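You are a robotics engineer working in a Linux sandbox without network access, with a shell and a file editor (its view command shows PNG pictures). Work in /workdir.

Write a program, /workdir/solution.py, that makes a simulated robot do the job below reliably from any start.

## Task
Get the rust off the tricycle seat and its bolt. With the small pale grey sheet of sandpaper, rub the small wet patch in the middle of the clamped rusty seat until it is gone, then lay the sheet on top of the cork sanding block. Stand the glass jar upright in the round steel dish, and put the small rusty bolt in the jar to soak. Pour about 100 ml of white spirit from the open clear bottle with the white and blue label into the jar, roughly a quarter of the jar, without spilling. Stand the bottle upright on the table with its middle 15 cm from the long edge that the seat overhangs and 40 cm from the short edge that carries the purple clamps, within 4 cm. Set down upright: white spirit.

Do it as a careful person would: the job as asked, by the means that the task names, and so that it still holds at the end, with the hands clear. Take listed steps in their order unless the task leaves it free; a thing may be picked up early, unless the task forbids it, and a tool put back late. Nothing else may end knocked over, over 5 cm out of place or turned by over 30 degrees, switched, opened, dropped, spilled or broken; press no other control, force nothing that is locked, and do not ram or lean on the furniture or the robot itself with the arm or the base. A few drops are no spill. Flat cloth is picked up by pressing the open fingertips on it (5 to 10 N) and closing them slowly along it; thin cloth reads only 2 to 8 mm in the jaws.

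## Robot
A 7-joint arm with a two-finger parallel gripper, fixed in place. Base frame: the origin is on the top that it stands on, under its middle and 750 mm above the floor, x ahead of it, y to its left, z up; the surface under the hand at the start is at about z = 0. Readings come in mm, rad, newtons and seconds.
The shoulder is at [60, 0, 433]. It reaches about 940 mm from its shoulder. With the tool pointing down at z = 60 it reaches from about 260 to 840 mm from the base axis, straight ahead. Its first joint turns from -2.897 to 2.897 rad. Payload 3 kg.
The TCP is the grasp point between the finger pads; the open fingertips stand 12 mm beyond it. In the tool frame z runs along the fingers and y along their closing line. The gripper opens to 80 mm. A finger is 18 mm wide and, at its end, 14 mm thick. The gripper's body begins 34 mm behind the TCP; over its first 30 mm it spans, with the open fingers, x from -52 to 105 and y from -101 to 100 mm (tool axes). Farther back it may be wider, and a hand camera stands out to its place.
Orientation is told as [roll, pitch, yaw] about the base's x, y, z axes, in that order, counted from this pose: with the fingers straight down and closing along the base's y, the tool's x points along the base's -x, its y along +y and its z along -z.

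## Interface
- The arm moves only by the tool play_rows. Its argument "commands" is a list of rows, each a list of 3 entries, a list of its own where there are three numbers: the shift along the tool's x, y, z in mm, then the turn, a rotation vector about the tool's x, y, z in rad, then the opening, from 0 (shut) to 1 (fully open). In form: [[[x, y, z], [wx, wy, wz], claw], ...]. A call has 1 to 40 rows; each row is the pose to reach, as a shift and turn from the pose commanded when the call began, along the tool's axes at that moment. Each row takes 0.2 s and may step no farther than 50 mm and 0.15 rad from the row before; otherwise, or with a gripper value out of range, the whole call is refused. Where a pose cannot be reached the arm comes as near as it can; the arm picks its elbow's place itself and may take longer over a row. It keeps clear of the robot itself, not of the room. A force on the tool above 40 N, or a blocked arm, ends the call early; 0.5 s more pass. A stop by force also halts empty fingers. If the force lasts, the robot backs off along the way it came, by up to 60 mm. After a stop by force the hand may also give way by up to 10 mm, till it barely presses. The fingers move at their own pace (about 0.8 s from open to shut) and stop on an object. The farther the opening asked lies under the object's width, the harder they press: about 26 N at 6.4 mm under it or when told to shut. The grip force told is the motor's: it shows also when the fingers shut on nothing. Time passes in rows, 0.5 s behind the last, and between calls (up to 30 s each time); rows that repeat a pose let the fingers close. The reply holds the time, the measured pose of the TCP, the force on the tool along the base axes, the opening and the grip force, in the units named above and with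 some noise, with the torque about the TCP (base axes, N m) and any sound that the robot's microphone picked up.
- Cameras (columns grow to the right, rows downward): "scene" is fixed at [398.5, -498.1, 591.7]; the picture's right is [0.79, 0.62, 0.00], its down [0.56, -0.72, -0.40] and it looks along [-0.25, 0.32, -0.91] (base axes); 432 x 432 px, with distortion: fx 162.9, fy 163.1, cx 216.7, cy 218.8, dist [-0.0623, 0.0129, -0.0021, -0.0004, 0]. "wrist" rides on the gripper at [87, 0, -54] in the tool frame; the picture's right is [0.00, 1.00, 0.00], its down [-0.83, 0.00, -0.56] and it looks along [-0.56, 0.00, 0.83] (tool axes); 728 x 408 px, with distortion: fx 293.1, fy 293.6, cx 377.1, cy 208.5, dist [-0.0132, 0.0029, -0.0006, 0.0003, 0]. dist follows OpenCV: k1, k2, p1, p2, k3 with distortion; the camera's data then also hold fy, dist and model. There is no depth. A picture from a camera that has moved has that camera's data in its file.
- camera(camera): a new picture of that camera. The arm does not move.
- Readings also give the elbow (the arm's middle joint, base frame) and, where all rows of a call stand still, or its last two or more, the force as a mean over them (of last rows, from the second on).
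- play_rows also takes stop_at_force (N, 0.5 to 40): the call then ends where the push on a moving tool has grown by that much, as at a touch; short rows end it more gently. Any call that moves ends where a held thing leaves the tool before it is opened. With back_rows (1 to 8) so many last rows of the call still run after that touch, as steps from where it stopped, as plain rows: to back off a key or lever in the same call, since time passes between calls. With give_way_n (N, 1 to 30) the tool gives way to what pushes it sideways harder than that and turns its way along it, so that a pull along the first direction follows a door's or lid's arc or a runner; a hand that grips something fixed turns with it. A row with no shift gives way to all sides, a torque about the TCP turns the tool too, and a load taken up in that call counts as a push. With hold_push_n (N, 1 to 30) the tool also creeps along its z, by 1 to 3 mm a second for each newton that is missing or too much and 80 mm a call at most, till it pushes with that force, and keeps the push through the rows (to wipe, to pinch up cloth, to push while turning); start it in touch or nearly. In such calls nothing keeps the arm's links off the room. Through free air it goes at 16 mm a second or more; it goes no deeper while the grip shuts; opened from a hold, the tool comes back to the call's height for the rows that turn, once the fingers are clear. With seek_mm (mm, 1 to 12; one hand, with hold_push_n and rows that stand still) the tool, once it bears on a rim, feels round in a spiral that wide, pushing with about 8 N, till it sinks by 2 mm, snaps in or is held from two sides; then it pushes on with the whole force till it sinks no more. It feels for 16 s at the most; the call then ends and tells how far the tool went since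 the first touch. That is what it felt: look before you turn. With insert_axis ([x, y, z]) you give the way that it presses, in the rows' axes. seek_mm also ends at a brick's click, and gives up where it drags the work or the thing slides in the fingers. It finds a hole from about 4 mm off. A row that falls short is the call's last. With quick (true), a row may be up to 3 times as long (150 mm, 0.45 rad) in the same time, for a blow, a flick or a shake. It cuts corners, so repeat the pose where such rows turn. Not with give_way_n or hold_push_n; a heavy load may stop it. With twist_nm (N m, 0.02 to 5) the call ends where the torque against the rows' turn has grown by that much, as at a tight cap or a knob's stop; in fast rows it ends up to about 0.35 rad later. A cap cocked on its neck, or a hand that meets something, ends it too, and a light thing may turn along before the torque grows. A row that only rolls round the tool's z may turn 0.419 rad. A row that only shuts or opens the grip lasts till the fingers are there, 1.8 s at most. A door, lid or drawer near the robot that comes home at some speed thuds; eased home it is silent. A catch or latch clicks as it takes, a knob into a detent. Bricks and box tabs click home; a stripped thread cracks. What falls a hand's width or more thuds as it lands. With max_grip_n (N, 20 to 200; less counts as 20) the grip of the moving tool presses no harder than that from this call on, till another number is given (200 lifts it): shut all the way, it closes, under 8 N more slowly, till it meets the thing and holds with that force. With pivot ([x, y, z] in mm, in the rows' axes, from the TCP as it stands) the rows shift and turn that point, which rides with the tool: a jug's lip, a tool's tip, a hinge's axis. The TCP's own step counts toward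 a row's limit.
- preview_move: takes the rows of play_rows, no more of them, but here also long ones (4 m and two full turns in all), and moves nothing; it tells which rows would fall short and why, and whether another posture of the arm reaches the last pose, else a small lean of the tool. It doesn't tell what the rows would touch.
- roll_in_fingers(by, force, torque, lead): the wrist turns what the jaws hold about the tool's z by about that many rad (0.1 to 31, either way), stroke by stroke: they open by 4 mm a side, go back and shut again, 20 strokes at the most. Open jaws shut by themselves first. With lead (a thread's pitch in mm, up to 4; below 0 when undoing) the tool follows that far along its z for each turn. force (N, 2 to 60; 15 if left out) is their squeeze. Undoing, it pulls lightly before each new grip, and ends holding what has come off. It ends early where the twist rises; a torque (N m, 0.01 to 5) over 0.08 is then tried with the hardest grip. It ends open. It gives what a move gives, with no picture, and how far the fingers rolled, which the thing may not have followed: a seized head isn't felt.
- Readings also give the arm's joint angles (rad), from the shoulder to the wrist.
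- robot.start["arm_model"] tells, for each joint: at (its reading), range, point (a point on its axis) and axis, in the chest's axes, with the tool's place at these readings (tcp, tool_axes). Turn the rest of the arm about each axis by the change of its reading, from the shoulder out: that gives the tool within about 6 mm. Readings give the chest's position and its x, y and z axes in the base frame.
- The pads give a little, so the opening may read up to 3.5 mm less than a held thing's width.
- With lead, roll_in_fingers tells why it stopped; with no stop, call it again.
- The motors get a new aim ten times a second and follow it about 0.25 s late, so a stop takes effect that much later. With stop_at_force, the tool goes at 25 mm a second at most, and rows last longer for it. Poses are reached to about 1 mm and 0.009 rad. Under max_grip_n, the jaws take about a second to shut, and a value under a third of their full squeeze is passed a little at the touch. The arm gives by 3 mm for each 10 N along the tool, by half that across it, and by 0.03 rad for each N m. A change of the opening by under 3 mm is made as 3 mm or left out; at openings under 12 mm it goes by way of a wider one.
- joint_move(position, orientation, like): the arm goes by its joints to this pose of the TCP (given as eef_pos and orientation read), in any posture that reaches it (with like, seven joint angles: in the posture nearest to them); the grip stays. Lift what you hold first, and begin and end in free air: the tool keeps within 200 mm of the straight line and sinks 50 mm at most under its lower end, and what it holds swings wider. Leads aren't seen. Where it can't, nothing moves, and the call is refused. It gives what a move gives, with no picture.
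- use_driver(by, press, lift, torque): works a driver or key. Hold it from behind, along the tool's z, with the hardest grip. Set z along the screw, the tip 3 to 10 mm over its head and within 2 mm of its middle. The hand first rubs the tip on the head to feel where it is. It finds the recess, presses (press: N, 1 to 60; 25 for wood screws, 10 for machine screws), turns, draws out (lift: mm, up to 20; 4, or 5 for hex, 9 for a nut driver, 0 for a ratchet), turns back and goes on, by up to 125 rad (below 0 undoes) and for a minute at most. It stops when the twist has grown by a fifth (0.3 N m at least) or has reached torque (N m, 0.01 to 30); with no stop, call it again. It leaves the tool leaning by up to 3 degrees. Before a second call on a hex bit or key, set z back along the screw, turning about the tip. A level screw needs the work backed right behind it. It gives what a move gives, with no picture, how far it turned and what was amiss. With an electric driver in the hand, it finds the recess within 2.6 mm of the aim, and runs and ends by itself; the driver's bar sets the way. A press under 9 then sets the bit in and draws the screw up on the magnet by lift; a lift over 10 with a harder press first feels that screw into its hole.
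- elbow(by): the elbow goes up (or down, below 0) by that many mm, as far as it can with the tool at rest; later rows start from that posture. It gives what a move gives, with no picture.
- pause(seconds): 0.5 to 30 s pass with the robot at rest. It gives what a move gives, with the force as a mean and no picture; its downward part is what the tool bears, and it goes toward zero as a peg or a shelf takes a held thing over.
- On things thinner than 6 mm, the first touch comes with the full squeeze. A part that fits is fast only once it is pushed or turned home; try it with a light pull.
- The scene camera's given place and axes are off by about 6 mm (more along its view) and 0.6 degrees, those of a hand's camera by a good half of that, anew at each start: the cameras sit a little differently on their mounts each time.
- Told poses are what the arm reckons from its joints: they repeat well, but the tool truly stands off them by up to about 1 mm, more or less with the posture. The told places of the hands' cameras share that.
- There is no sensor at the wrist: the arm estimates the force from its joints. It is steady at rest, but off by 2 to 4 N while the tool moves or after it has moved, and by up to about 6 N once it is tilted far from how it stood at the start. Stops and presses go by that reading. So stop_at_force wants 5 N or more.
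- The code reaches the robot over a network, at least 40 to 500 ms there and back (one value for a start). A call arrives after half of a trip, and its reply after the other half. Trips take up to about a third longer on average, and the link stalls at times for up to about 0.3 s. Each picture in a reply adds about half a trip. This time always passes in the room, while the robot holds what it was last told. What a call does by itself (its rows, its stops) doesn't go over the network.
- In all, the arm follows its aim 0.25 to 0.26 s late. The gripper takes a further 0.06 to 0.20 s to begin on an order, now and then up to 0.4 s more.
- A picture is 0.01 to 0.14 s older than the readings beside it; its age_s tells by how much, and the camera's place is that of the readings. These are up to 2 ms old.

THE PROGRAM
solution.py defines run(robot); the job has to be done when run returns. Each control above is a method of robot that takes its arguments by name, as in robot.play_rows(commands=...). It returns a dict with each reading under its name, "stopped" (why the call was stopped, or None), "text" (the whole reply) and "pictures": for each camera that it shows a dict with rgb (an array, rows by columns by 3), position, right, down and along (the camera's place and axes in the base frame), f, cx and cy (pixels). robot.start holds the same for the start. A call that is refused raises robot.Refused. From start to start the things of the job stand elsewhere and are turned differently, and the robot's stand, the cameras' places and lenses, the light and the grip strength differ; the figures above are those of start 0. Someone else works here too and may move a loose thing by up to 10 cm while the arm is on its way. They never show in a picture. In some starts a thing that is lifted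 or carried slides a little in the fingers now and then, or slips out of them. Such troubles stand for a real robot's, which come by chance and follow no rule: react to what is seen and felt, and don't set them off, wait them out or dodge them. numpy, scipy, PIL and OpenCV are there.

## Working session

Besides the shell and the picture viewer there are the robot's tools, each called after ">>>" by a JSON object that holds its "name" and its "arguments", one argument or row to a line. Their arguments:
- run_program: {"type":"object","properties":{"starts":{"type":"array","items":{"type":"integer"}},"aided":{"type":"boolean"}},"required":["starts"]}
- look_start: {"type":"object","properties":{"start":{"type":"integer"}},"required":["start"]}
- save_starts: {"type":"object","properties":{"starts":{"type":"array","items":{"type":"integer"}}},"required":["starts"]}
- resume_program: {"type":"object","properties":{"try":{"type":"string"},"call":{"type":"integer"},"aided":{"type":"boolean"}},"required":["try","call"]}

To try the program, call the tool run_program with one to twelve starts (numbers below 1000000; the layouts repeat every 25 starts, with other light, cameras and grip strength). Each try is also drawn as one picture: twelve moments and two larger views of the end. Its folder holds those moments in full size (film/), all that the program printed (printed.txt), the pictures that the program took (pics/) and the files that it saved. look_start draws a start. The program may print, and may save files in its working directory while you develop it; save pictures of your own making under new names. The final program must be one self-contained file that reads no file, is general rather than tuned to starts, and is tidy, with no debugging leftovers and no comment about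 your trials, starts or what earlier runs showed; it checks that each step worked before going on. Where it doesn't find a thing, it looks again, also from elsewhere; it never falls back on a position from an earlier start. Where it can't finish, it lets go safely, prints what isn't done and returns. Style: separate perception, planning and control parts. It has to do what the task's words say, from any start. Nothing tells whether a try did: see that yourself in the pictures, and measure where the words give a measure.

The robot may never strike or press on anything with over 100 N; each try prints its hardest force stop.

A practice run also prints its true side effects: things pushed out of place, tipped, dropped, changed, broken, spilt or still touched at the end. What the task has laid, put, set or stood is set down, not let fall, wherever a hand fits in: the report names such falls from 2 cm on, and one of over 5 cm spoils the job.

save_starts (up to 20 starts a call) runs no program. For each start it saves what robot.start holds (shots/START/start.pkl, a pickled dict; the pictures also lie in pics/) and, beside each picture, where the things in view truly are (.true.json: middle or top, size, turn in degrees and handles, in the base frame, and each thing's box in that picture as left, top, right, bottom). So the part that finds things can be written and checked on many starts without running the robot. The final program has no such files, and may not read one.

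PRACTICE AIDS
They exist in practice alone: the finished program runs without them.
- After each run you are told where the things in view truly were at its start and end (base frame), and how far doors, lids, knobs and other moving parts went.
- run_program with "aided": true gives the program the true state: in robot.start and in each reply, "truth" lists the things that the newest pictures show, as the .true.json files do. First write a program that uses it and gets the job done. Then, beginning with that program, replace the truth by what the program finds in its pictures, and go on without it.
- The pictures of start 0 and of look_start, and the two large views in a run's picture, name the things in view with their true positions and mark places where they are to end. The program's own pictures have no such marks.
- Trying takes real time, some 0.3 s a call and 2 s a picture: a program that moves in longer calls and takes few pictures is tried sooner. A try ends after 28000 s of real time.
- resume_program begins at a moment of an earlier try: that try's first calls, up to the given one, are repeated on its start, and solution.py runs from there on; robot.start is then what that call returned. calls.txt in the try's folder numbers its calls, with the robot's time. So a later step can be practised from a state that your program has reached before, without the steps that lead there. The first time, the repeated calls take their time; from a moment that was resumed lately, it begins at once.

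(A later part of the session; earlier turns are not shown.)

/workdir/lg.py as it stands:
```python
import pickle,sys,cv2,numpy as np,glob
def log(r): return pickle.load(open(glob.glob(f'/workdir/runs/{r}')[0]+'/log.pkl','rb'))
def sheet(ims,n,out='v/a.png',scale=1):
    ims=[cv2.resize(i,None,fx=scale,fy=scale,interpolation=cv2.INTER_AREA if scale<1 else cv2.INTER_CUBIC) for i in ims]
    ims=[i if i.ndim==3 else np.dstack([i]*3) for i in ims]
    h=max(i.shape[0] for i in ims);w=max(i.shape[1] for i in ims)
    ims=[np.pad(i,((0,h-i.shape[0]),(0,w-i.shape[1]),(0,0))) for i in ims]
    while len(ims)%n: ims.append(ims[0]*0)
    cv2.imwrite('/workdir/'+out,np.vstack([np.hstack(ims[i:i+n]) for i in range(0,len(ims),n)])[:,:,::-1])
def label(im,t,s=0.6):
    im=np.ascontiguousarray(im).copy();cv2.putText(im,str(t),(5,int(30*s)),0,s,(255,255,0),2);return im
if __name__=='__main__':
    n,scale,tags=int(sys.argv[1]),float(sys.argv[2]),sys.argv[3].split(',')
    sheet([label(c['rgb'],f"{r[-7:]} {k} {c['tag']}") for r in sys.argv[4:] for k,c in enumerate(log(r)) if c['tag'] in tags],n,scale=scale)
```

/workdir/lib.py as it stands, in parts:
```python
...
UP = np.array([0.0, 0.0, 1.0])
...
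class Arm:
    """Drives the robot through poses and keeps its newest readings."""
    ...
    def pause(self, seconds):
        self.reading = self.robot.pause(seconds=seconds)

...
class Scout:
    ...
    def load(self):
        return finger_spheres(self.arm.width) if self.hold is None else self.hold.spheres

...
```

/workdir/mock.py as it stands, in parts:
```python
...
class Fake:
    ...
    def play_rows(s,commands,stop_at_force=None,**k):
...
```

```bash
cd /workdir && cat src/d_find.py && cat lv.py
```

```text
def filtered(image, kernel):
    return cv2.filter2D(np.asarray(image, np.float32), -1, kernel.astype(np.float32), borderType=cv2.BORDER_CONSTANT)


class Overhead:
    """What some views show on level planes, as maps over a grid, and how well shapes fit there."""

    def __init__(self, views, grid, reliefs=()):
        self.views, self.grid, self.reliefs = views, grid, reliefs
        self.allowed, self.favour = np.ones(grid.shape, bool), 0.0
        self.maps = {}

    def best(self, score):
        """The allowed place with the highest score, and that score."""
        return self.grid.best(np.where(self.allowed, score + self.favour, -1))

    @cached_property
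    def detail(self):
        """The most pixels for each mm that a view has of the bench's top."""
        ground = self.grid.at(0)
        return np.max([view.sees(ground) * view.sharpness(ground) for view in self.views], 0)

    def level(self, z, tolerance=10.0):
        """Near 1 where stereo finds a surface at this height, near -1 where it finds another, else 0."""
        if (z, tolerance) not in self.maps:
            points = self.grid.at(z)
            gaps = np.array([np.abs(relief.heights(points) - z) for relief in self.reliefs]).reshape(-1, *self.grid.shape)
            agree, differ = (gaps <= tolerance).sum(0), (gaps > tolerance).sum(0)
            self.maps[z, tolerance] = (agree - differ) / (agree + differ + 0.5)
        return self.maps[z, tolerance]

    def doubt(self, z, region):
        """How firmly stereo denies a surface at this height over the region."""
        return np.maximum(-filtered(self.level(z), region / region.sum()), 0)

    def fused(self, z, measure):
        """The views' weighted mean of a measure on the plane z, and where that plane is seen."""
        if (z, measure) not in self.maps:
            points = self.grid.at(z)
            total, weight = 0.0, np.full(self.grid.shape, 1e-9)
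            for view in self.views:
                steepness = (view.place[2] - z) / np.linalg.norm(points - view.place, axis=2)
                share = view.sees(points) * (steepness > 0.2) * steepness * view.sharpness(points) ** 2
                if share.any():
                    total, weight = total + share * measure(view, points, self.grid.cell), weight + share
            self.maps[z, measure] = total / weight, weight > 1e-6
        return self.maps[z, measure]

    def distances(self, radius, half=(0.0, 0.0), yaw=0.0, rim=25.0):
        """A stencil of distances from the outline of a circle or rectangle."""
        stencil = Grid(np.zeros(2), radius + np.hypot(*half) + rim, self.grid.cell)
        return Solid(np.zeros(2), radius, np.inf, half, yaw).distance(stencil.at(0))

    def outline(self, z, distances):
        """For each cell, from 0 to 1: how much of the outline shows as edges, if its middle lies there."""
        edges, seen = self.fused(z, edge_directions)
        band = np.exp(-0.5 * (distances / max(self.grid.cell, 1.0)) ** 2)
        along_x, along_y = np.gradient(distances, self.grid.cell)
        normals = band * (along_x + 1j * along_y) ** 2 / band.sum()
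        agreement = filtered(edges.real, normals.real) + filtered(edges.imag, normals.imag)
        return agreement / np.maximum(filtered(seen, band / band.sum()), 0.7)

    def mean(self, z, measure, region):
        values, seen = self.fused(z, measure)
        usual = np.median(values[seen]) if seen.any() else 0.0
        return usual + filtered((values - usual) * seen, region) / np.maximum(filtered(seen, region), 0.3 * region.sum())

    def contrast(self, z, measure, distances, side=True):
        """How much a measure inside the outline exceeds that next to it."""
        return self.mean(z, measure, distances < -1) - self.mean(z, measure, (distances > 2) & (distances < 12) & side)

    def circles(self, heights_and_radii):
        return np.mean([self.outline(z, self.distances(r, rim=8)) for z, r in heights_and_radii], 0)

    def best_turned(self, score):
        """Place, yaw and score of the best fit of a shape that may be turned any way."""
        def fits(yaws):
            return max(((*self.best(score(yaw)), yaw) for yaw in yaws), key=lambda fit: fit[1])
        place, best, yaw = fits(fits(around(48)[:24])[2] + np.arange(-4, 5) * DEG)
        return place, yaw, best


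def edge_directions(view, points, cell):
    """Edges as complex numbers with twice their normal's angle; strong and faint ones count alike."""
    layers = blur(view.sample(np.dstack([view.shade, 1.5 * view.tint]), points), 0.7)
    along_x, along_y = np.gradient(layers, axis=(0, 1))
    slopes = (along_x + 1j * along_y) / np.minimum(view.sharpness(points) * cell, 1.5)[..., None]
    return (slopes ** 2).sum(2) / ((np.abs(slopes) ** 2).sum(2) + 0.03 ** 2)


def brightness(view, points, cell):
    return view.sample(view.shade, points)


def greyness(view, points, cell):
    """Blue against red: low on wood, rust and cork."""
    return view.sample(view.tint, points) @ [-1.0, 1.0]


def redness(view, points, cell):
    return view.sample(view.tint, points)[..., 0]


def purple(view, points, cell):
    red, blue = np.moveaxis(view.sample(view.tint, points), -1, 0)
    return (red > 0.15) & (blue > 0.06) & (red > blue - 0.1)


def speckle(view, points, cell):
    """Fine detail that runs in no direction."""
    return np.minimum(np.sqrt(view.sample(cv2.cornerMinEigenVal(view.shade, 5), points)), 0.05)


def spot_darkness(view, points, cell):
    shade = view.sample(view.shade, points)
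    size = int(16 / cell) | 1
    surround = cv2.morphologyEx(blur(shade, 1 / cell), cv2.MORPH_CLOSE,
                                cv2.getStructuringElement(cv2.MORPH_ELLIPSE, (size, size)))
    return np.minimum(surround - shade, 0.7)


def find_jar(overhead, foot=0.0):
    rim, bands = (overhead.circles([(foot + z, radius) for z, radius in rings]) for rings in (JAR_RIM, JAR_BANDS))
    place, score = overhead.best(0.6 * rim + 0.4 * bands)
    return Solid(at_height(place, foot), JAR_RADIUS, foot + JAR_HEIGHT), score


def find_dish(overhead):
    rim = overhead.circles([(DISH_HEIGHT, DISH_RADIUS)])
    steel = overhead.contrast(DISH_HEIGHT, greyness, overhead.distances(DISH_RADIUS))
    place, score = overhead.best(rim + 0.3 * np.clip(steel, 0, 0.5))
    return Solid(place, DISH_RADIUS, DISH_HEIGHT, wall=5.0), score


def find_bottle(overhead):
    label = overhead.circles([(LABEL_TOP, BOTTLE_RADIUS + 0.5)])
    ring = overhead.distances(RING_RADIUS - 1.5)
    red = overhead.mean(RING_HEIGHT, redness, np.abs(ring) < 2) - overhead.mean(RING_HEIGHT, redness, ring < -5)
    neck = overhead.circles([(RING_HEIGHT, RING_RADIUS), (BOTTLE_HEIGHT, BOTTLE_NECK - 0.5)])
    place, score = overhead.best(0.5 * label + 0.4 * neck + 0.3 * np.minimum(red, 0.5))
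    return Solid(place, BOTTLE_RADIUS, BOTTLE_HEIGHT), score


def find_block(overhead):
    half, top = np.array(BLOCK_SIZE[:2]) / 2, BLOCK_SIZE[2]

    def score(yaw):
        shape = overhead.distances(0, half, yaw)
        return (overhead.outline(top, shape) + 20 * overhead.contrast(top, speckle, shape)
                - overhead.doubt(top, shape < 0))
    place, yaw, best = overhead.best_turned(score)
    return Solid(place, 0.0, top, half, yaw), best


def find_sheet(overhead, foot=0.0):
    half = np.array(SHEET_SIZE) / 2

    def score(yaw):
        shape = overhead.distances(0, half, yaw)
        along_x, along_y = np.gradient(shape)
        sides = np.rint((np.arctan2(along_y, along_x) - yaw) / (np.pi / 2)) % 4
        grey = np.sort([overhead.contrast(foot, greyness, shape, sides == side) for side in range(4)], 0)[:2].mean(0)
        dark = np.maximum(-overhead.contrast(foot, brightness, shape) - 0.25, 0)
        return overhead.outline(foot, shape) + 2.5 * np.minimum(grey, 0.15) - dark - overhead.doubt(foot, shape < 0)
    place, yaw, best = overhead.best_turned(score)
    return Solid(at_height(place, foot), 0.0, foot + 1, half, yaw), best


def correlation(image, template, window):
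    """How well the template, within a window, explains the image round each cell; faint likenesses count less."""
    window = window / window.sum()
    template = template - (template * window).sum()
    spread = filtered(image ** 2, window) - filtered(image, window) ** 2
    return filtered(image, template * window) / np.sqrt((template ** 2 * window).sum() * (spread.clip(0) + 0.08 ** 2))


def backdrop(image):
    """The image without its small spots; the edges of large stains stay."""
    levels = np.rint((image - image.min()) * 80).clip(0, 255).astype(np.uint8)
    return cv2.medianBlur(levels, 41) / 80 + image.min()


def bolt_likeness(view, middles, axes):
    """For each axis, from head to tip, and each of some middles close together: how like a bolt it looks there."""
    cell, middle = 0.7, middles.mean((0, 1))
    across = np.linalg.svd((middle - view.place)[None])[2][1:]
    plane, stencil = Grid(np.zeros(2), 40, cell), Grid(np.zeros(2), 24, cell).xy
    dark, red = (measure(view, middle + plane.xy @ across, cell) for measure in (brightness, redness))
    image = np.minimum((backdrop(dark) - dark).clip(0) + np.abs(2 * red - backdrop(2 * red)), 0.9)
    cells = np.moveaxis(((middles - middle) @ across.T - plane.corner) / cell, -1, 0)
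    scores = []
    for axis in axes @ across.T:
        spheres = [(-12.5, 5.4)] + [(offset, 3.0) for offset in np.linspace(-10, 13, 12)]
        outside = np.min([np.linalg.norm(stencil - offset * axis, axis=2) - radius for offset, radius in spheres], 0)
        template = blur(outside < 0, max(0.8 / view.sharpness(middle) / cell, 0.7))
        scores.append(ndimage.map_coordinates(correlation(image, template, outside < 6), cells, order=1))
    return np.array(scores)


def fit_bolt(overhead, near, lying):
    grid = Grid(near, 13, 0.7)
    middles, axes = (grid.at(4.0), heading(around(24))) if lying else (grid.at(BOLT_HEIGHT / 2), UP[None])
    middle = middles.mean((0, 1))
    views = [view for view in overhead.views if view.sees(middle + cylinder(7, [0])).all()]
    views = sorted(views, key=lambda view: np.linalg.norm(view.place - middle))[:5]
    if not views:
        return None, -1.0
    scores = np.sort([bolt_likeness(view, middles, axes) for view in views], 0)[-3:].mean(0)
    axis = axes[scores.max((1, 2)).argmax()]
    place, score = grid.best(scores.max(0))
    if lying:
        return Solid(place, 6.0, 10.0, (BOLT_HEIGHT / 2 - 6, 0.0), float(bearing(axis))), score - 0.05
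    return Solid(place, 6.0, BOLT_HEIGHT), score


def find_bolt(overhead):
    """Tries the bolt's silhouette, standing and lying, on the darkest small spots."""
    disc, fits = overhead.distances(3.0, rim=3) <= 0, []
    doubt = overhead.doubt(0.0, overhead.distances(25.0) < 0)
    for lying, heights, count in ((False, (2.0, 11.0, 20.0), 20), (True, (4.0,), 8)):
        dark = np.mean([overhead.mean(z, spot_darkness, disc) for z in heights], 0) - doubt
        for _ in range(count):
            near, _ = overhead.best(dark)
            fits.append(fit_bolt(overhead, near, lying))
            dark[np.linalg.norm(overhead.grid.xy - near[:2], axis=2) < 15] = -1
    bolt, score = max(fits, key=lambda fit: fit[1])
    return bolt or Solid(near, 6.0, BOLT_HEIGHT), score
"""lv.py run cols scale indices... : montage of logged wrist pictures"""
import sys,pickle,glob,numpy as np
from lg import sheet,label
run=glob.glob(f'/workdir/runs/{sys.argv[1]}*')[0];ims=[]
for k in sys.argv[4:]:
    c=pickle.load(open(f'{run}/log/{int(k):03d}.pkl','rb'));ims.append(label(c['rgb'],f"{k} {c['tag'][-30:]} w{c['width']}"))
sheet(ims,int(sys.argv[2]),scale=float(sys.argv[3]))
```

```bash
cd /workdir && export OMP_NUM_THREADS=1 OPENBLAS_NUM_THREADS=1 && python lv.py 046_start162 2 0.9 27 28 29 30 31 35 && ls runs/046_start162 && grep -n "" runs/046_start162/calls.txt | sed -n '62,80p' | cut -c1-420
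```

```text
before_let_go.pkl
before_rub_patch.pkl
before_survey.pkl
calls.txt
dev.txt
film
film.png
log
noway.pkl
pics
printed.txt
solution.py
62:62 193.4 s camera
63:63 203.9 s play_rows
64:64 207.1 s play_rows
65:65 209.2 s play_rows
66:66 211.4 s play_rows
67:67 213.4 s play_rows
68:68 215.0 s play_rows
69:69 223.4 s play_rows
70:70 223.9 s camera
71:71 241.9 s play_rows
72:72 242.4 s camera
73:73 254.3 s play_rows
74:74 254.8 s camera
75:75 266.4 s play_rows
76:76 266.9 s camera
77:77 283.3 s elbow
78:78 285.5 s play_rows
79:79 287.5 s play_rows
80:80 290.8 s play_rows
```

View /workdir/v/a.png

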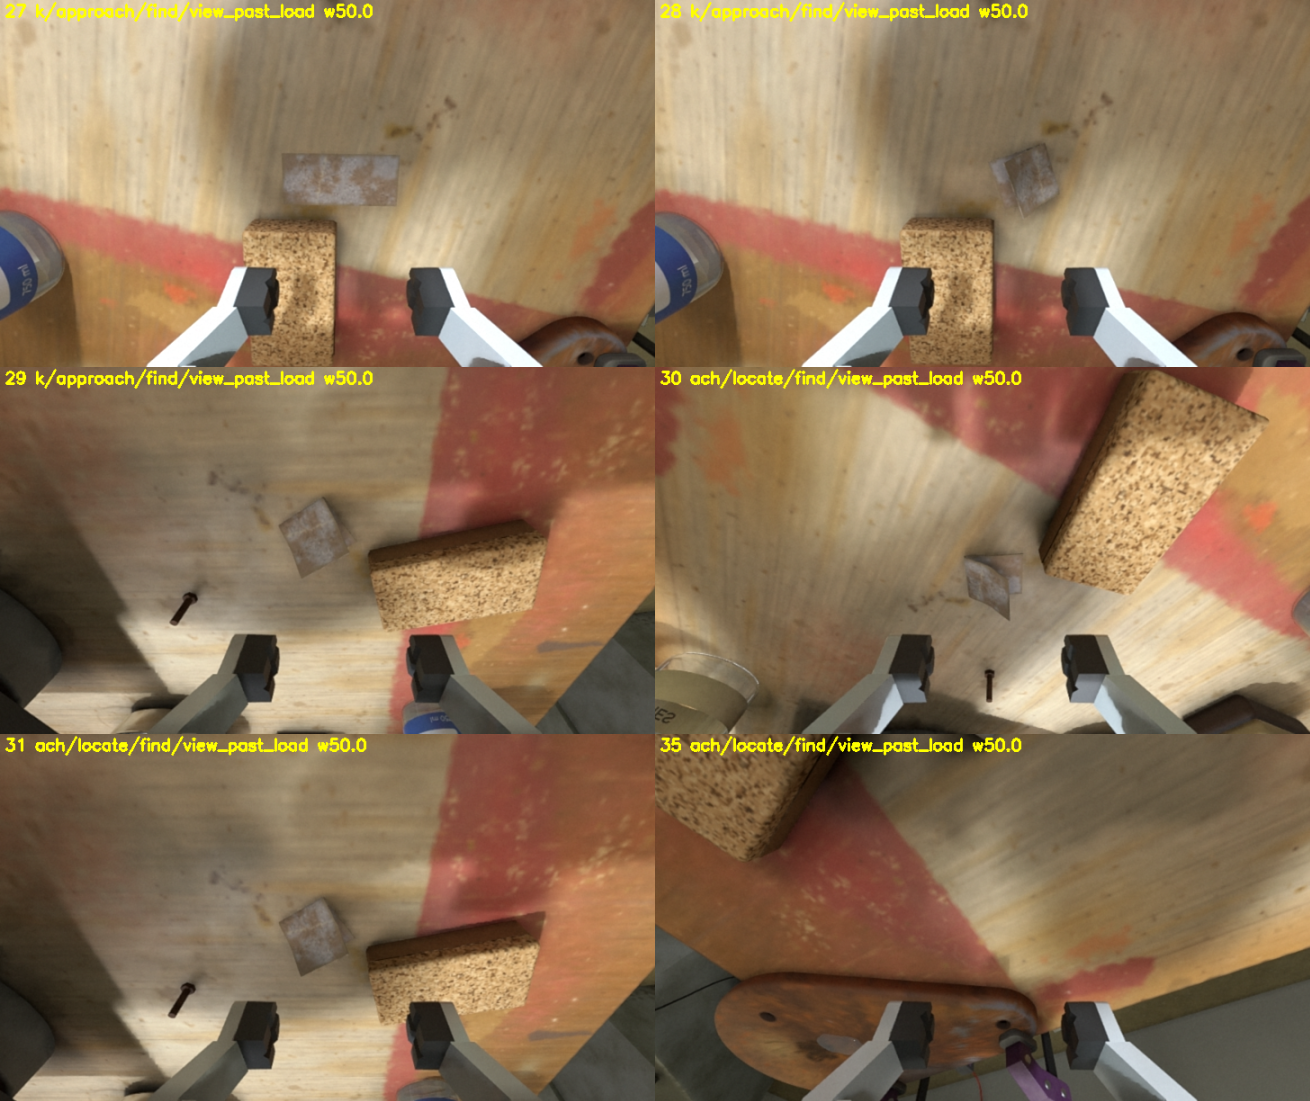

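```bash
cd /workdir && sed -n '50,70p' runs/046_start162/calls.txt; ls runs/046_start162/film runs/046_start162/pics | head -60
```

```text
50 131.6 s play_rows
51 132.0 s camera
52 136.1 s play_rows
53 136.6 s camera
54 138.4 s play_rows
55 138.8 s camera
56 170.8 s play_rows
57 174.2 s joint_move
58 176.7 s play_rows
59 177.2 s camera
60 179.2 s play_rows
61 193.0 s play_rows
62 193.4 s camera
63 203.9 s play_rows
64 207.1 s play_rows
65 209.2 s play_rows
66 211.4 s play_rows
67 213.4 s play_rows
68 215.0 s play_rows
69 223.4 s play_rows
70 223.9 s camera
runs/046_start162/film:
00_0s.png
01_20s.png
02_31s.png
03_57s.png
04_103s.png
05_125s.png
06_171s.png
07_215s.png
08_255s.png
09_324s.png
10_371s.png
11_441s.png

runs/046_start162/pics:
000_scene.json
000_scene.png
000_wrist.json
000_wrist.png
002_wrist.json
002_wrist.png
005_wrist.json
005_wrist.png
007_wrist.json
007_wrist.png
010_wrist.json
010_wrist.png
012_wrist.json
012_wrist.png
015_wrist.json
015_wrist.png
017_wrist.json
017_wrist.png
020_wrist.json
020_wrist.png
026_wrist.json
026_wrist.png
028_wrist.json
028_wrist.png
031_wrist.json
031_wrist.png
033_wrist.json
033_wrist.png
036_wrist.json
036_wrist.png
038_wrist.json
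038_wrist.png
041_wrist.json
041_wrist.png
043_wrist.json
043_wrist.png
046_wrist.json
046_wrist.png
048_wrist.json
048_wrist.png
051_wrist.json
051_wrist.png
053_wrist.json
053_wrist.png
057_wrist.json
```

```bash
cd /workdir
cat > solution.py <<'E'
import sys;sys.path.insert(0,"/workdir")
from lib import *
import pickle
def run(robot):
    print(robot.start['text'])
    st=pickle.load(open('/workdir/runs/046_start162/before_rub_patch.pkl','rb'))
    arm=Arm(robot);arm.angles=np.array([robot.start['orientation'][2],0,0]);arm.opening=50
    print(np.round(arm.axes,2))
    r=robot.pause(seconds=0.5);print(r['text']);arm.reading=r
    def rows(ops,**k):
        r=robot.play_rows(commands=[[[0,0,0],[0,0,0],o/80] for o in ops],**k);print(r['text'],'\n');return r
    rows([50,45.5,41,36.5,32,27.5,23,18.5,14,0,0,0],hold_push_n=7.0,insert_axis=[0,0,1])
    robot.camera(camera='wrist')
E
```

```text
(no output)
```

>>> {"name": "resume_program", "arguments": {
  "try": "046_start162",
  "call": 64
}}

```text
start 162: the program ran to its end; ended at 213 s after 3 calls; force stops 1, the hardest at 40 N; side effects: sandpaper is still touched; picture: runs/047_start162/film.png
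truly, at the start (base frame, mm): sandpaper middle [380.0, 70.0, 1.0], its own corners [[352.0, 107.0, 0.0], [371.0, 25.0, 0.0], [408.0, 33.0, 0.0], [389.0, 115.0, 0.0]], 100% lying open; sanding block middle [470.0, 56.0, 15.0], turned 13.0 degrees; glass jar middle [107.0, 275.0, 50.0], turned -153.0 degrees; steel parts dish middle [168.0, -203.0, 21.0], turned -82.0 degrees; white spirit bottle middle [498.0, -163.0, 122.0], turned -175.0 degrees; work table top [380.0, -370.0, 0.0], turned -90.0 degrees; lamp head middle [515.0, -291.0, 218.0], turned to 0.0 degrees (shut -30.0, open 30.0); lamp button middle [516.0, -274.0, 145.0], slid to -0.0 (shut 0.0, open 4.0); work lamp middle [515.0, -298.0, 142.0], turned 88.0 degrees; cordless drill middle [330.0, -318.0, 146.0], turned -90.0 degrees; tricycle seat middle [594.0, 250.0, 8.0], turned -90.0 degrees
truly, at the end (base frame, mm): sandpaper middle [382.0, 69.0, 1.0], its own corners [[356.0, 107.0, 0.0], [371.0, 25.0, 2.0], [408.0, 31.0, 0.0], [394.0, 113.0, 1.0]], 100% lying open; sanding block middle [470.0, 56.0, 15.0], turned 13.0 degrees; glass jar middle [107.0, 275.0, 50.0], turned -153.0 degrees; steel parts dish middle [168.0, -203.0, 21.0], turned -82.0 degrees; white spirit bottle middle [498.0, -163.0, 122.0], turned -175.0 degrees; side bar clamp middle [467.0, 345.0, -112.0], turned -77.0 degrees; tricycle seat middle [594.0, 250.0, 8.0], turned -90.0 degrees; side clamp release lever middle [458.0, 383.0, -40.0], turned to -0.0 degrees (shut 0.0, open 12.0); side clamp jaw middle [459.0, 377.0, -72.0], slid to 45.6 (shut 0.0, open 195.0); side clamp trigger middle [447.0, 430.0, -93.0], turned to -0.0 degrees (shut 0.0, open 17.0); corner bar clamp middle [630.0, 351.0, -112.0], turned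 -88.0 degrees; work lamp middle [515.0, -298.0, 142.0], turned 88.0 degrees; corner clamp release lever middle [629.0, 389.0, -40.0], turned to -0.0 degrees (shut 0.0, open 12.0); corner clamp jaw middle [629.0, 384.0, -72.0], slid to 45.6 (shut 0.0, open 195.0); lamp head middle [515.0, -291.0, 218.0], turned to 0.0 degrees (shut -30.0, open 30.0)
truly, parts that move: lamp head turns from -30 (shut) to 30 (open) degrees: 0 at the start, 0 to 0 on the way, 0 at the end; lamp button slides from 0 (shut) to 4 (open) mm: -0 at the start, -0 to -0 on the way, -0 at the end; cordless drill wire brush turns from 0 (shut) to 360 (open) degrees: 0 at the start, 0 to 0 on the way, 0 at the end; side clamp release lever turns from 0 (shut) to 12 (open) degrees: -0 at the start, -0 to -0 on the way, -0 at the end; corner clamp release lever turns from 0 (shut) to 12 (open) degrees: -0 at the start, -0 to -0 on the way, -0 at the end; side clamp jaw slides from 0 (shut) to 195 (open) mm: 45.6 at the start, 45.6 to 45.6 on the way, 45.6 at the end; corner clamp jaw slides from 0 (shut) to 195 (open) mm: 45.6 at the start, 45.6 to 45.6 on the way, 45.6 at the end; side clamp trigger turns from 0 (shut) to 17 (open) degrees: -0 at the start, -0 to -0 on the way, -0 at the end
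clock: 207.1
eef_pos: [376.3, 68.6, 16.0]
orientation: [0.002, 0.353, 0.246]
force: [1.9, 0.0, -0.3]
moment: [-0.02, 0.31, -0.08]
gripper_width: 50.0
grip_force: 0.0
joint angles: [0.696, 0.724, -0.293, 2.503, 0.75, 0.387, -0.564]
elbow: [280.8, 154.0, 617.0]
joints allow a turn about the tool's z of: [2.967, -4.363]
chest position: [-0.2, 0.1, 433.1]
chest axes: [[1.0, 0.0, 0.0], [0.0, 1.0, 0.0], [0.0, 0.0, 1.0]]
stopped in row 11: the force on the tool changed by as much as was asked; the commanded pose now lies on the row's line, as far along as the tool got
[[-0.91 -0.24 -0.34]
 [-0.23  0.97 -0.08]
 [ 0.35  0.   -0.94]]
clock: 208.5
eef_pos: [376.4, 68.5, 16.0]
orientation: [0.002, 0.353, 0.246]
force: [1.9, 0.2, -0.7]
mean force: [1.87, 0.12, -0.67]
moment: [-0.02, 0.33, -0.08]
gripper_width: 50.0
grip_force: 0.1
joint angles: [0.696, 0.724, -0.293, 2.503, 0.75, 0.387, -0.564]
elbow: [280.8, 154.0, 617.0]
chest position: [-0.2, 0.1, 433.1]
chest axes: [[1.0, 0.0, 0.0], [0.0, 1.0, 0.0], [0.0, 0.0, 1.0]]
clock: 211.6
eef_pos: [376.2, 69.2, 16.0]
orientation: [0.002, 0.351, 0.251]
force: [0.4, -0.7, 0.6]
mean force: [0.56, -0.51, 8.07]
moment: [0.07, 0.13, 0.02]
gripper_width: 21.3
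grip_force: 0.1
joint angles: [0.696, 0.724, -0.29, 2.505, 0.747, 0.384, -0.565]
elbow: [280.8, 154.0, 617.0]
joints allow a turn about the tool's z of: [2.967, -4.363]
chest position: [-0.2, 0.1, 433.1]
chest axes: [[1.0, 0.0, 0.0], [0.0, 1.0, 0.0], [0.0, 0.0, 1.0]]
stops so far: 1, the hardest at 40 N
stopped in row 7: the force on the tool passed its limit at 40 N (the readings are from after the stop); the commanded pose is now the measured one
```

```bash
cd /workdir && for d in runs/04[1-6]*; do echo "${d##*/} $(awk '/patch \[/{p=1} p&&/plan approach/{printf "%s l%s m%s | ",$3,$(NF-1),$(NF-3)} p&&/touch/{printf "t%s ",$2} p&&/pick raised/{printf "FAIL "} /held sheet/{print "held",$4,$6;exit}' $d/dev.txt | tr -d '\n')"; done; cat src/p_plan.py | sed -n 1,110p
```

```text
041_start0 
041_start12 FAIL FAIL FAIL FAIL 
041_start15 way2 l-20 m0.93 | t1.8 held 2.2 34.1
041_start4 way0 l0 m0.87 | t1.8 held 2.2 40.0
042_start100 t1.5 held 2.2 19.8
042_start104 way0 l0 m0.87 | t1.8 held 2.1 42.2
042_start112 t1.8 held 2.1 39.4
042_start115 way2 l-20 m0.66 | t0.4 held 2.1 28.0
042_start121 
043_start102 way3 l-35 m0.55 | t1.6 held 1.8 38.6
043_start104 way0 l0 m0.86 | t1.8 held 1.9 41.6
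043_start112 t1.8 held 2.1 39.2
043_start121 way3 l-35 m0.67 | t1.3 held 2.3 24.0
043_start123 way4 l0 m-0.38 | t1.3 held 2.0 28.7
044_start126 t1.6 held 2.0 41.6
044_start128 t1.4 held 2.1 15.4
044_start129 way0 l0 m0.86 | t1.5 held 2.2 42.3
044_start130 t1.7 held 2.5 5.3
044_start137 FAIL FAIL FAIL FAIL FAIL 
045_start137 
046_start131 t2.0 held 2.4 7.8
046_start133 way10 l-20 m-0.35 | t1.4 FAIL way5 l0 m0.03 | t1.7 FAIL way5 l0 m-0.48 | t1.4 FAIL FAIL way23 l-50 m-1.82 | t1.5 held 1.9 43.1
046_start134 t1.5 held 2.2 8.2
046_start151 way0 l0 m0.39 | t1.6 held 2.1 36.9
046_start162 way2 l-20 m0.55 | t1.4 FAIL way2 l-20 m0.65 | FAIL way0 l0 m1.02 | FAIL way9 l-20 m-0.61 | FAIL FAIL 
def finger_spheres(opening):
    """The two fingers, as (x, y, z, radius) in tool axes."""
    return np.array([(0, side * (opening / 2 + y), z, radius) for side in (-1, 1)
                     for y, z, radius in ((7, 3, 10), (11, -13, 11), (20, -26, 11))], float)


@dataclass
class Stage:
    """Alternative routes for one piece of work, with what is carried and what is in the way."""
    routes: np.ndarray
    solids: list
    costs: np.ndarray = 0.0
    load: np.ndarray = field(default_factory=lambda: finger_spheres(FULL_OPENING))
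    heights: tuple = (0.0, 200.0, 350.0)
    margin: float = 25.0
    may_jump: bool = True
    touched: list = field(default_factory=list)
    release: int = -1
    load_after: np.ndarray = None

    @property
    def on_the_way(self):
        """Things that a route may touch are kept clear of on the way to it."""
        return replace(self, solids=self.solids + self.touched)


@dataclass
class Plan:
    """A chosen route and the way to it: by the transit's waypoints, or by the joints to entry."""
    index: int
    route: np.ndarray
    posture: np.ndarray
    mark: float = 0.0
    transit: np.ndarray = None
    entry: np.ndarray = None
    before: "Plan" = None


def hand_spheres():
    """The gripper, its camera and the arm's last link, as (x, y, z, radius) in tool axes."""
    body = [(x * side, y, z, 0) for x, z in ((24, -34), (30, -70), (30, -105))
            for side in (-1, 1) for y in np.linspace(-101, 101, 9)]
    camera = [(x, y, z, 0) for x in (60, 110) for y in (-18, 18) for z in (-50, -85)]
    box = [(-52, y, z, 0) for y in (-20, 20) for z in (-50, -85)]
    link = [(0, 0, -130, 48), (0, 0, -170, 50), (0, -60, -132, 32), (0, 0, -225, 55)]
    return np.array(body + camera + box + link, float)


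def least_distance(points, centres, radii):
    """From each point to the nearest of some spheres, for many postures at once."""
    return (np.linalg.norm(points[:, :, None] - centres[:, None], axis=3) - radii).min(2)


class Planner:
    """Chooses routes and postures that keep the arm in reach, off its joint ends and off the room."""

    HAND = hand_spheres()
    # Spheres by their offsets along the fifth and sixth joint's axes, or the second's, and their radii.
    FOREARM = np.array([(0, 0, 58), (0, 75, 55), (-90, 70, 35), (-90, 0, 45), (-180, 30, 60), (-270, 0, 65), (-360, 0, 70)])
    SHOULDER = np.array([(offset, 90) for offset in (-75, -37, 0, 37, 75)])
    UPPER_ARM_RADIUS, LEAST_CLEARANCE = 80.0, 3.0
    JUMP_HEIGHT = 360.0
    HIGH_REACH = (320.0, 720.0)
    BEAM = 12
    GOOD_MARK = 1.1

    def __init__(self, kinematics):
        self.kin = kinematics
        self.dead_ends, self.refused = [], []

    def clearance(self, q, stage):
        """The least distance of the arm, the hand and its load from the room and from the robot itself."""
        tcp, tool, points, axes = self.kin.forward(q)
        spheres = np.vstack([self.HAND, stage.load])
        hand = tcp[:, None] + spheres[:, :3] @ tool.transpose(0, 2, 1)
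        forearm = points[:, 4, None] + self.FOREARM[:, :2] @ axes[:, 4:6]
        centres, radii = np.concatenate([hand, forearm], 1), np.r_[spheres[:, 3], self.FOREARM[:, 2]]
        load = slice(len(self.HAND), len(spheres))
        distance = centres[..., 2].copy()
        distance[:, load] = least_distance(hand[:, load], forearm, self.FOREARM[:, 2])
        shoulder = points[:, 1, None] + self.SHOULDER[:, :1] * axes[:, 1, None]
        distance = np.minimum(distance, least_distance(centres, shoulder, self.SHOULDER[:, 1]))
        for solid in [*stage.solids, STAND_PLATE, STAND_MAST, ARM_TRUNK]:
            distance = np.minimum(distance, solid.distance(centres))
        upper_arm = np.stack([(points[:, 1] + points[:, 2]) / 2, points[:, 2], points[:, 3]], 1)
        return np.minimum((distance - radii).min(1), STAND_MAST.distance(upper_arm).min(1) - self.UPPER_ARM_RADIUS)

    def rate(self, q, stage):
        """A mark of up to 1 for each posture; at 0 or below it cannot be used."""
        room = (self.clearance(q, stage) - self.LEAST_CLEARANCE) / stage.margin
        off_dead_ends = [5 * np.abs(q - end)[:, 1:].max(1) - 0.5 for end in self.dead_ends]
        return np.min([room, self.kin.ease(q), *off_dead_ends], 0).clip(max=1)

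    def trace(self, q, routes, stage, usable=True, leaving=False):
        """Follows the routes from postures q; returns the last postures and marks, -inf where it does not go.

        When leaving, the first stretch does not count as long as it gets no worse."""
        q, least, total, count = q.copy(), np.ones(len(q)) * usable, np.ones(len(q)), np.ones(len(q))
        leaving, best = np.full(len(q), leaving), self.rate(q, stage)
        for leg in range(routes.shape[1] - 1):
            first, change = routes[:, leg], routes[:, leg + 1] - routes[:, leg]
            steps = np.ceil(np.maximum(np.linalg.norm(change[:, :3], axis=1) / 25,
                                       np.abs(change[:, 3:]).max(1) / 0.15))
            for step in range(1, int(steps.max()) + 1):
                live = np.flatnonzero((least > 0) & (steps >= step))
                if len(live):
                    here = first[live] + change[live] * step / steps[live, None]
                    q[live], miss = self.kin.solve(q[live], here[:, :3], axes_of(here), 3)
                    marks = np.where(miss < 3, self.rate(q[live], stage), -np.inf)
                    best[live] = np.maximum(best[live], marks)
```

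```bash
cd /workdir && cat > solution.py <<'E'
import sys;sys.path.insert(0,"/workdir")
from lib import *
def run(robot):
    ax=Arm(robot).axes
    def rows(ops,**k):
        r=robot.play_rows(commands=[[[0,0,0],[0,0,0],o/80] for o in ops],**k);print(r['clock'],r['eef_pos'],r['force'],r.get('mean force'),r['moment'],r['gripper_width'],r['stopped']);return r
    k=dict(hold_push_n=7.0,insert_axis=(ax.T@-UP).tolist())
    rows([50]*6,**k)
    r=robot.pause(seconds=0.5);print(r['force'],r['moment'])
    for o in (45.5,41,36.5,32,27.5,23,18.5,14,0):
        if rows([o]*2,**k)['stopped']: robot.camera(camera='wrist')
    robot.camera(camera='wrist')
E
```

```text
(no output)
```

>>> {"name": "resume_program", "arguments": {
  "try": "046_start162",
  "call": 64
}}

```text
start 162: the program ran to its end; ended at 232 s after 18 calls; force stops 7, the hardest at 40 N; side effects: sandpaper is still touched; picture: runs/048_start162/film.png
truly, at the start (base frame, mm): sandpaper middle [380.0, 70.0, 1.0], its own corners [[352.0, 107.0, 0.0], [371.0, 25.0, 0.0], [408.0, 33.0, 0.0], [389.0, 115.0, 0.0]], 100% lying open; sanding block middle [470.0, 56.0, 15.0], turned 13.0 degrees; glass jar middle [107.0, 275.0, 50.0], turned -153.0 degrees; steel parts dish middle [168.0, -203.0, 21.0], turned -82.0 degrees; white spirit bottle middle [498.0, -163.0, 122.0], turned -175.0 degrees; work table top [380.0, -370.0, 0.0], turned -90.0 degrees; lamp head middle [515.0, -291.0, 218.0], turned to 0.0 degrees (shut -30.0, open 30.0); lamp button middle [516.0, -274.0, 145.0], slid to -0.0 (shut 0.0, open 4.0); work lamp middle [515.0, -298.0, 142.0], turned 88.0 degrees; cordless drill middle [330.0, -318.0, 146.0], turned -90.0 degrees; tricycle seat middle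 [594.0, 250.0, 8.0], turned -90.0 degrees
truly, at the end (base frame, mm): sandpaper middle [385.0, 73.0, 2.0], its own corners [[359.0, 99.0, 1.0], [373.0, 37.0, 0.0], [410.0, 46.0, 1.0], [396.0, 108.0, 0.0]], 89% lying open; sanding block middle [470.0, 56.0, 15.0], turned 13.0 degrees; glass jar middle [107.0, 275.0, 50.0], turned -153.0 degrees; steel parts dish middle [168.0, -203.0, 21.0], turned -82.0 degrees; white spirit bottle middle [498.0, -163.0, 122.0], turned -175.0 degrees; side bar clamp middle [467.0, 345.0, -112.0], turned -77.0 degrees; tricycle seat middle [594.0, 250.0, 8.0], turned -90.0 degrees; side clamp release lever middle [458.0, 383.0, -40.0], turned to -0.0 degrees (shut 0.0, open 12.0); side clamp jaw middle [459.0, 377.0, -72.0], slid to 45.6 (shut 0.0, open 195.0); side clamp trigger middle [447.0, 430.0, -93.0], turned to -0.0 degrees (shut 0.0, open 17.0); corner bar clamp middle [630.0, 351.0, -112.0], turned -88.0 degrees; work lamp middle [515.0, -298.0, 142.0], turned 88.0 degrees; corner clamp release lever middle [629.0, 389.0, -40.0], turned to -0.0 degrees (shut 0.0, open 12.0); corner clamp jaw middle [629.0, 384.0, -72.0], slid to 45.6 (shut 0.0, open 195.0); lamp head middle [515.0, -291.0, 218.0], turned to 0.0 degrees (shut -30.0, open 30.0)
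truly, parts that move: lamp head turns from -30 (shut) to 30 (open) degrees: 0 at the start, 0 to 0 on the way, 0 at the end; lamp button slides from 0 (shut) to 4 (open) mm: -0 at the start, -0 to -0 on the way, -0 at the end; side clamp release lever turns from 0 (shut) to 12 (open) degrees: -0 at the start, -0 to -0 on the way, -0 at the end; side clamp jaw slides from 0 (shut) to 195 (open) mm: 45.6 at the start, 45.6 to 45.6 on the way, 45.6 at the end; side clamp trigger turns from 0 (shut) to 17 (open) degrees: -0 at the start, -0 to -0 on the way, -0 at the end; corner clamp release lever turns from 0 (shut) to 12 (open) degrees: -0 at the start, -0 to -0 on the way, -0 at the end; corner clamp jaw slides from 0 (shut) to 195 (open) mm: 45.6 at the start, 45.6 to 45.6 on the way, 45.6 at the end
209.5 [377.2, 69.3, 16.1] [1.4, 0.5, 0.8] [-0.1, -0.65, 7.87] [0.03, 0.08, -0.04] 50.0 stopped in row 6: the force on the tool passed its limit at 40 N (the readings are from after the stop); the commanded pose is now the measured one
[0.8, -1.9, 3.5] [0.02, 0.12, -0.03]
213.0 [378.0, 69.8, 15.6] [1.2, -0.4, -0.2] [0.02, -1.3, 8.62] [0.04, 0.11, 0.07] 35.9 stopped in row 2: the force on the tool passed its limit at 40 N (the readings are from after the stop); the commanded pose is now the measured one
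215.8 [378.5, 69.7, 15.9] [0.5, -0.3, 0.3] [-0.22, -0.83, 6.34] [0.16, -0.03, -0.12] 40.7 None
216.8 [379.1, 70.1, 16.6] [1.8, 0.1, -0.9] None [-0.04, 0.18, 0.03] 36.7 stopped in row 1: the force on the tool passed its limit at 40 N (the readings are from after the stop); the commanded pose is now the measured one
219.9 [379.8, 70.4, 16.0] [2.4, -1.1, -0.9] [0.36, -0.93, 8.29] [0.03, 0.27, -0.13] 31.9 stopped in row 2: the force on the tool passed its limit at 40 N (the readings are from after the stop); the commanded pose is now the measured one
222.7 [379.8, 70.9, 16.2] [-0.2, -1.0, 0.2] [0.25, -0.75, 8.63] [0.14, 0.1, -0.05] 27.9 None
223.7 [379.9, 70.7, 16.0] [0.0, -1.0, 0.4] None [0.12, 0.03, -0.07] 19.9 stopped in row 1: the force on the tool passed its limit at 40 N (the readings are from after the stop); the commanded pose is now the measured one
226.5 [380.2, 70.9, 15.6] [1.0, -0.3, 4.5] [0.04, -0.39, 6.85] [0.06, 0.23, -0.11] 19.0 None
228.0 [380.7, 71.7, 17.0] [0.8, -0.6, -0.3] [0.9, -0.05, 10.35] [0.05, 0.03, -0.12] 14.2 stopped in row 2: the force on the tool passed its limit at 40 N (the readings are from after the stop); the commanded pose is now the measured one
230.4 [381.9, 72.4, 16.1] [1.4, 0.2, 0.3] None [0.1, 0.07, -0.01] 2.3 stopped in row 1: the force on the tool passed its limit at 40 N (the readings are from after the stop); the commanded pose is now the measured one
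```

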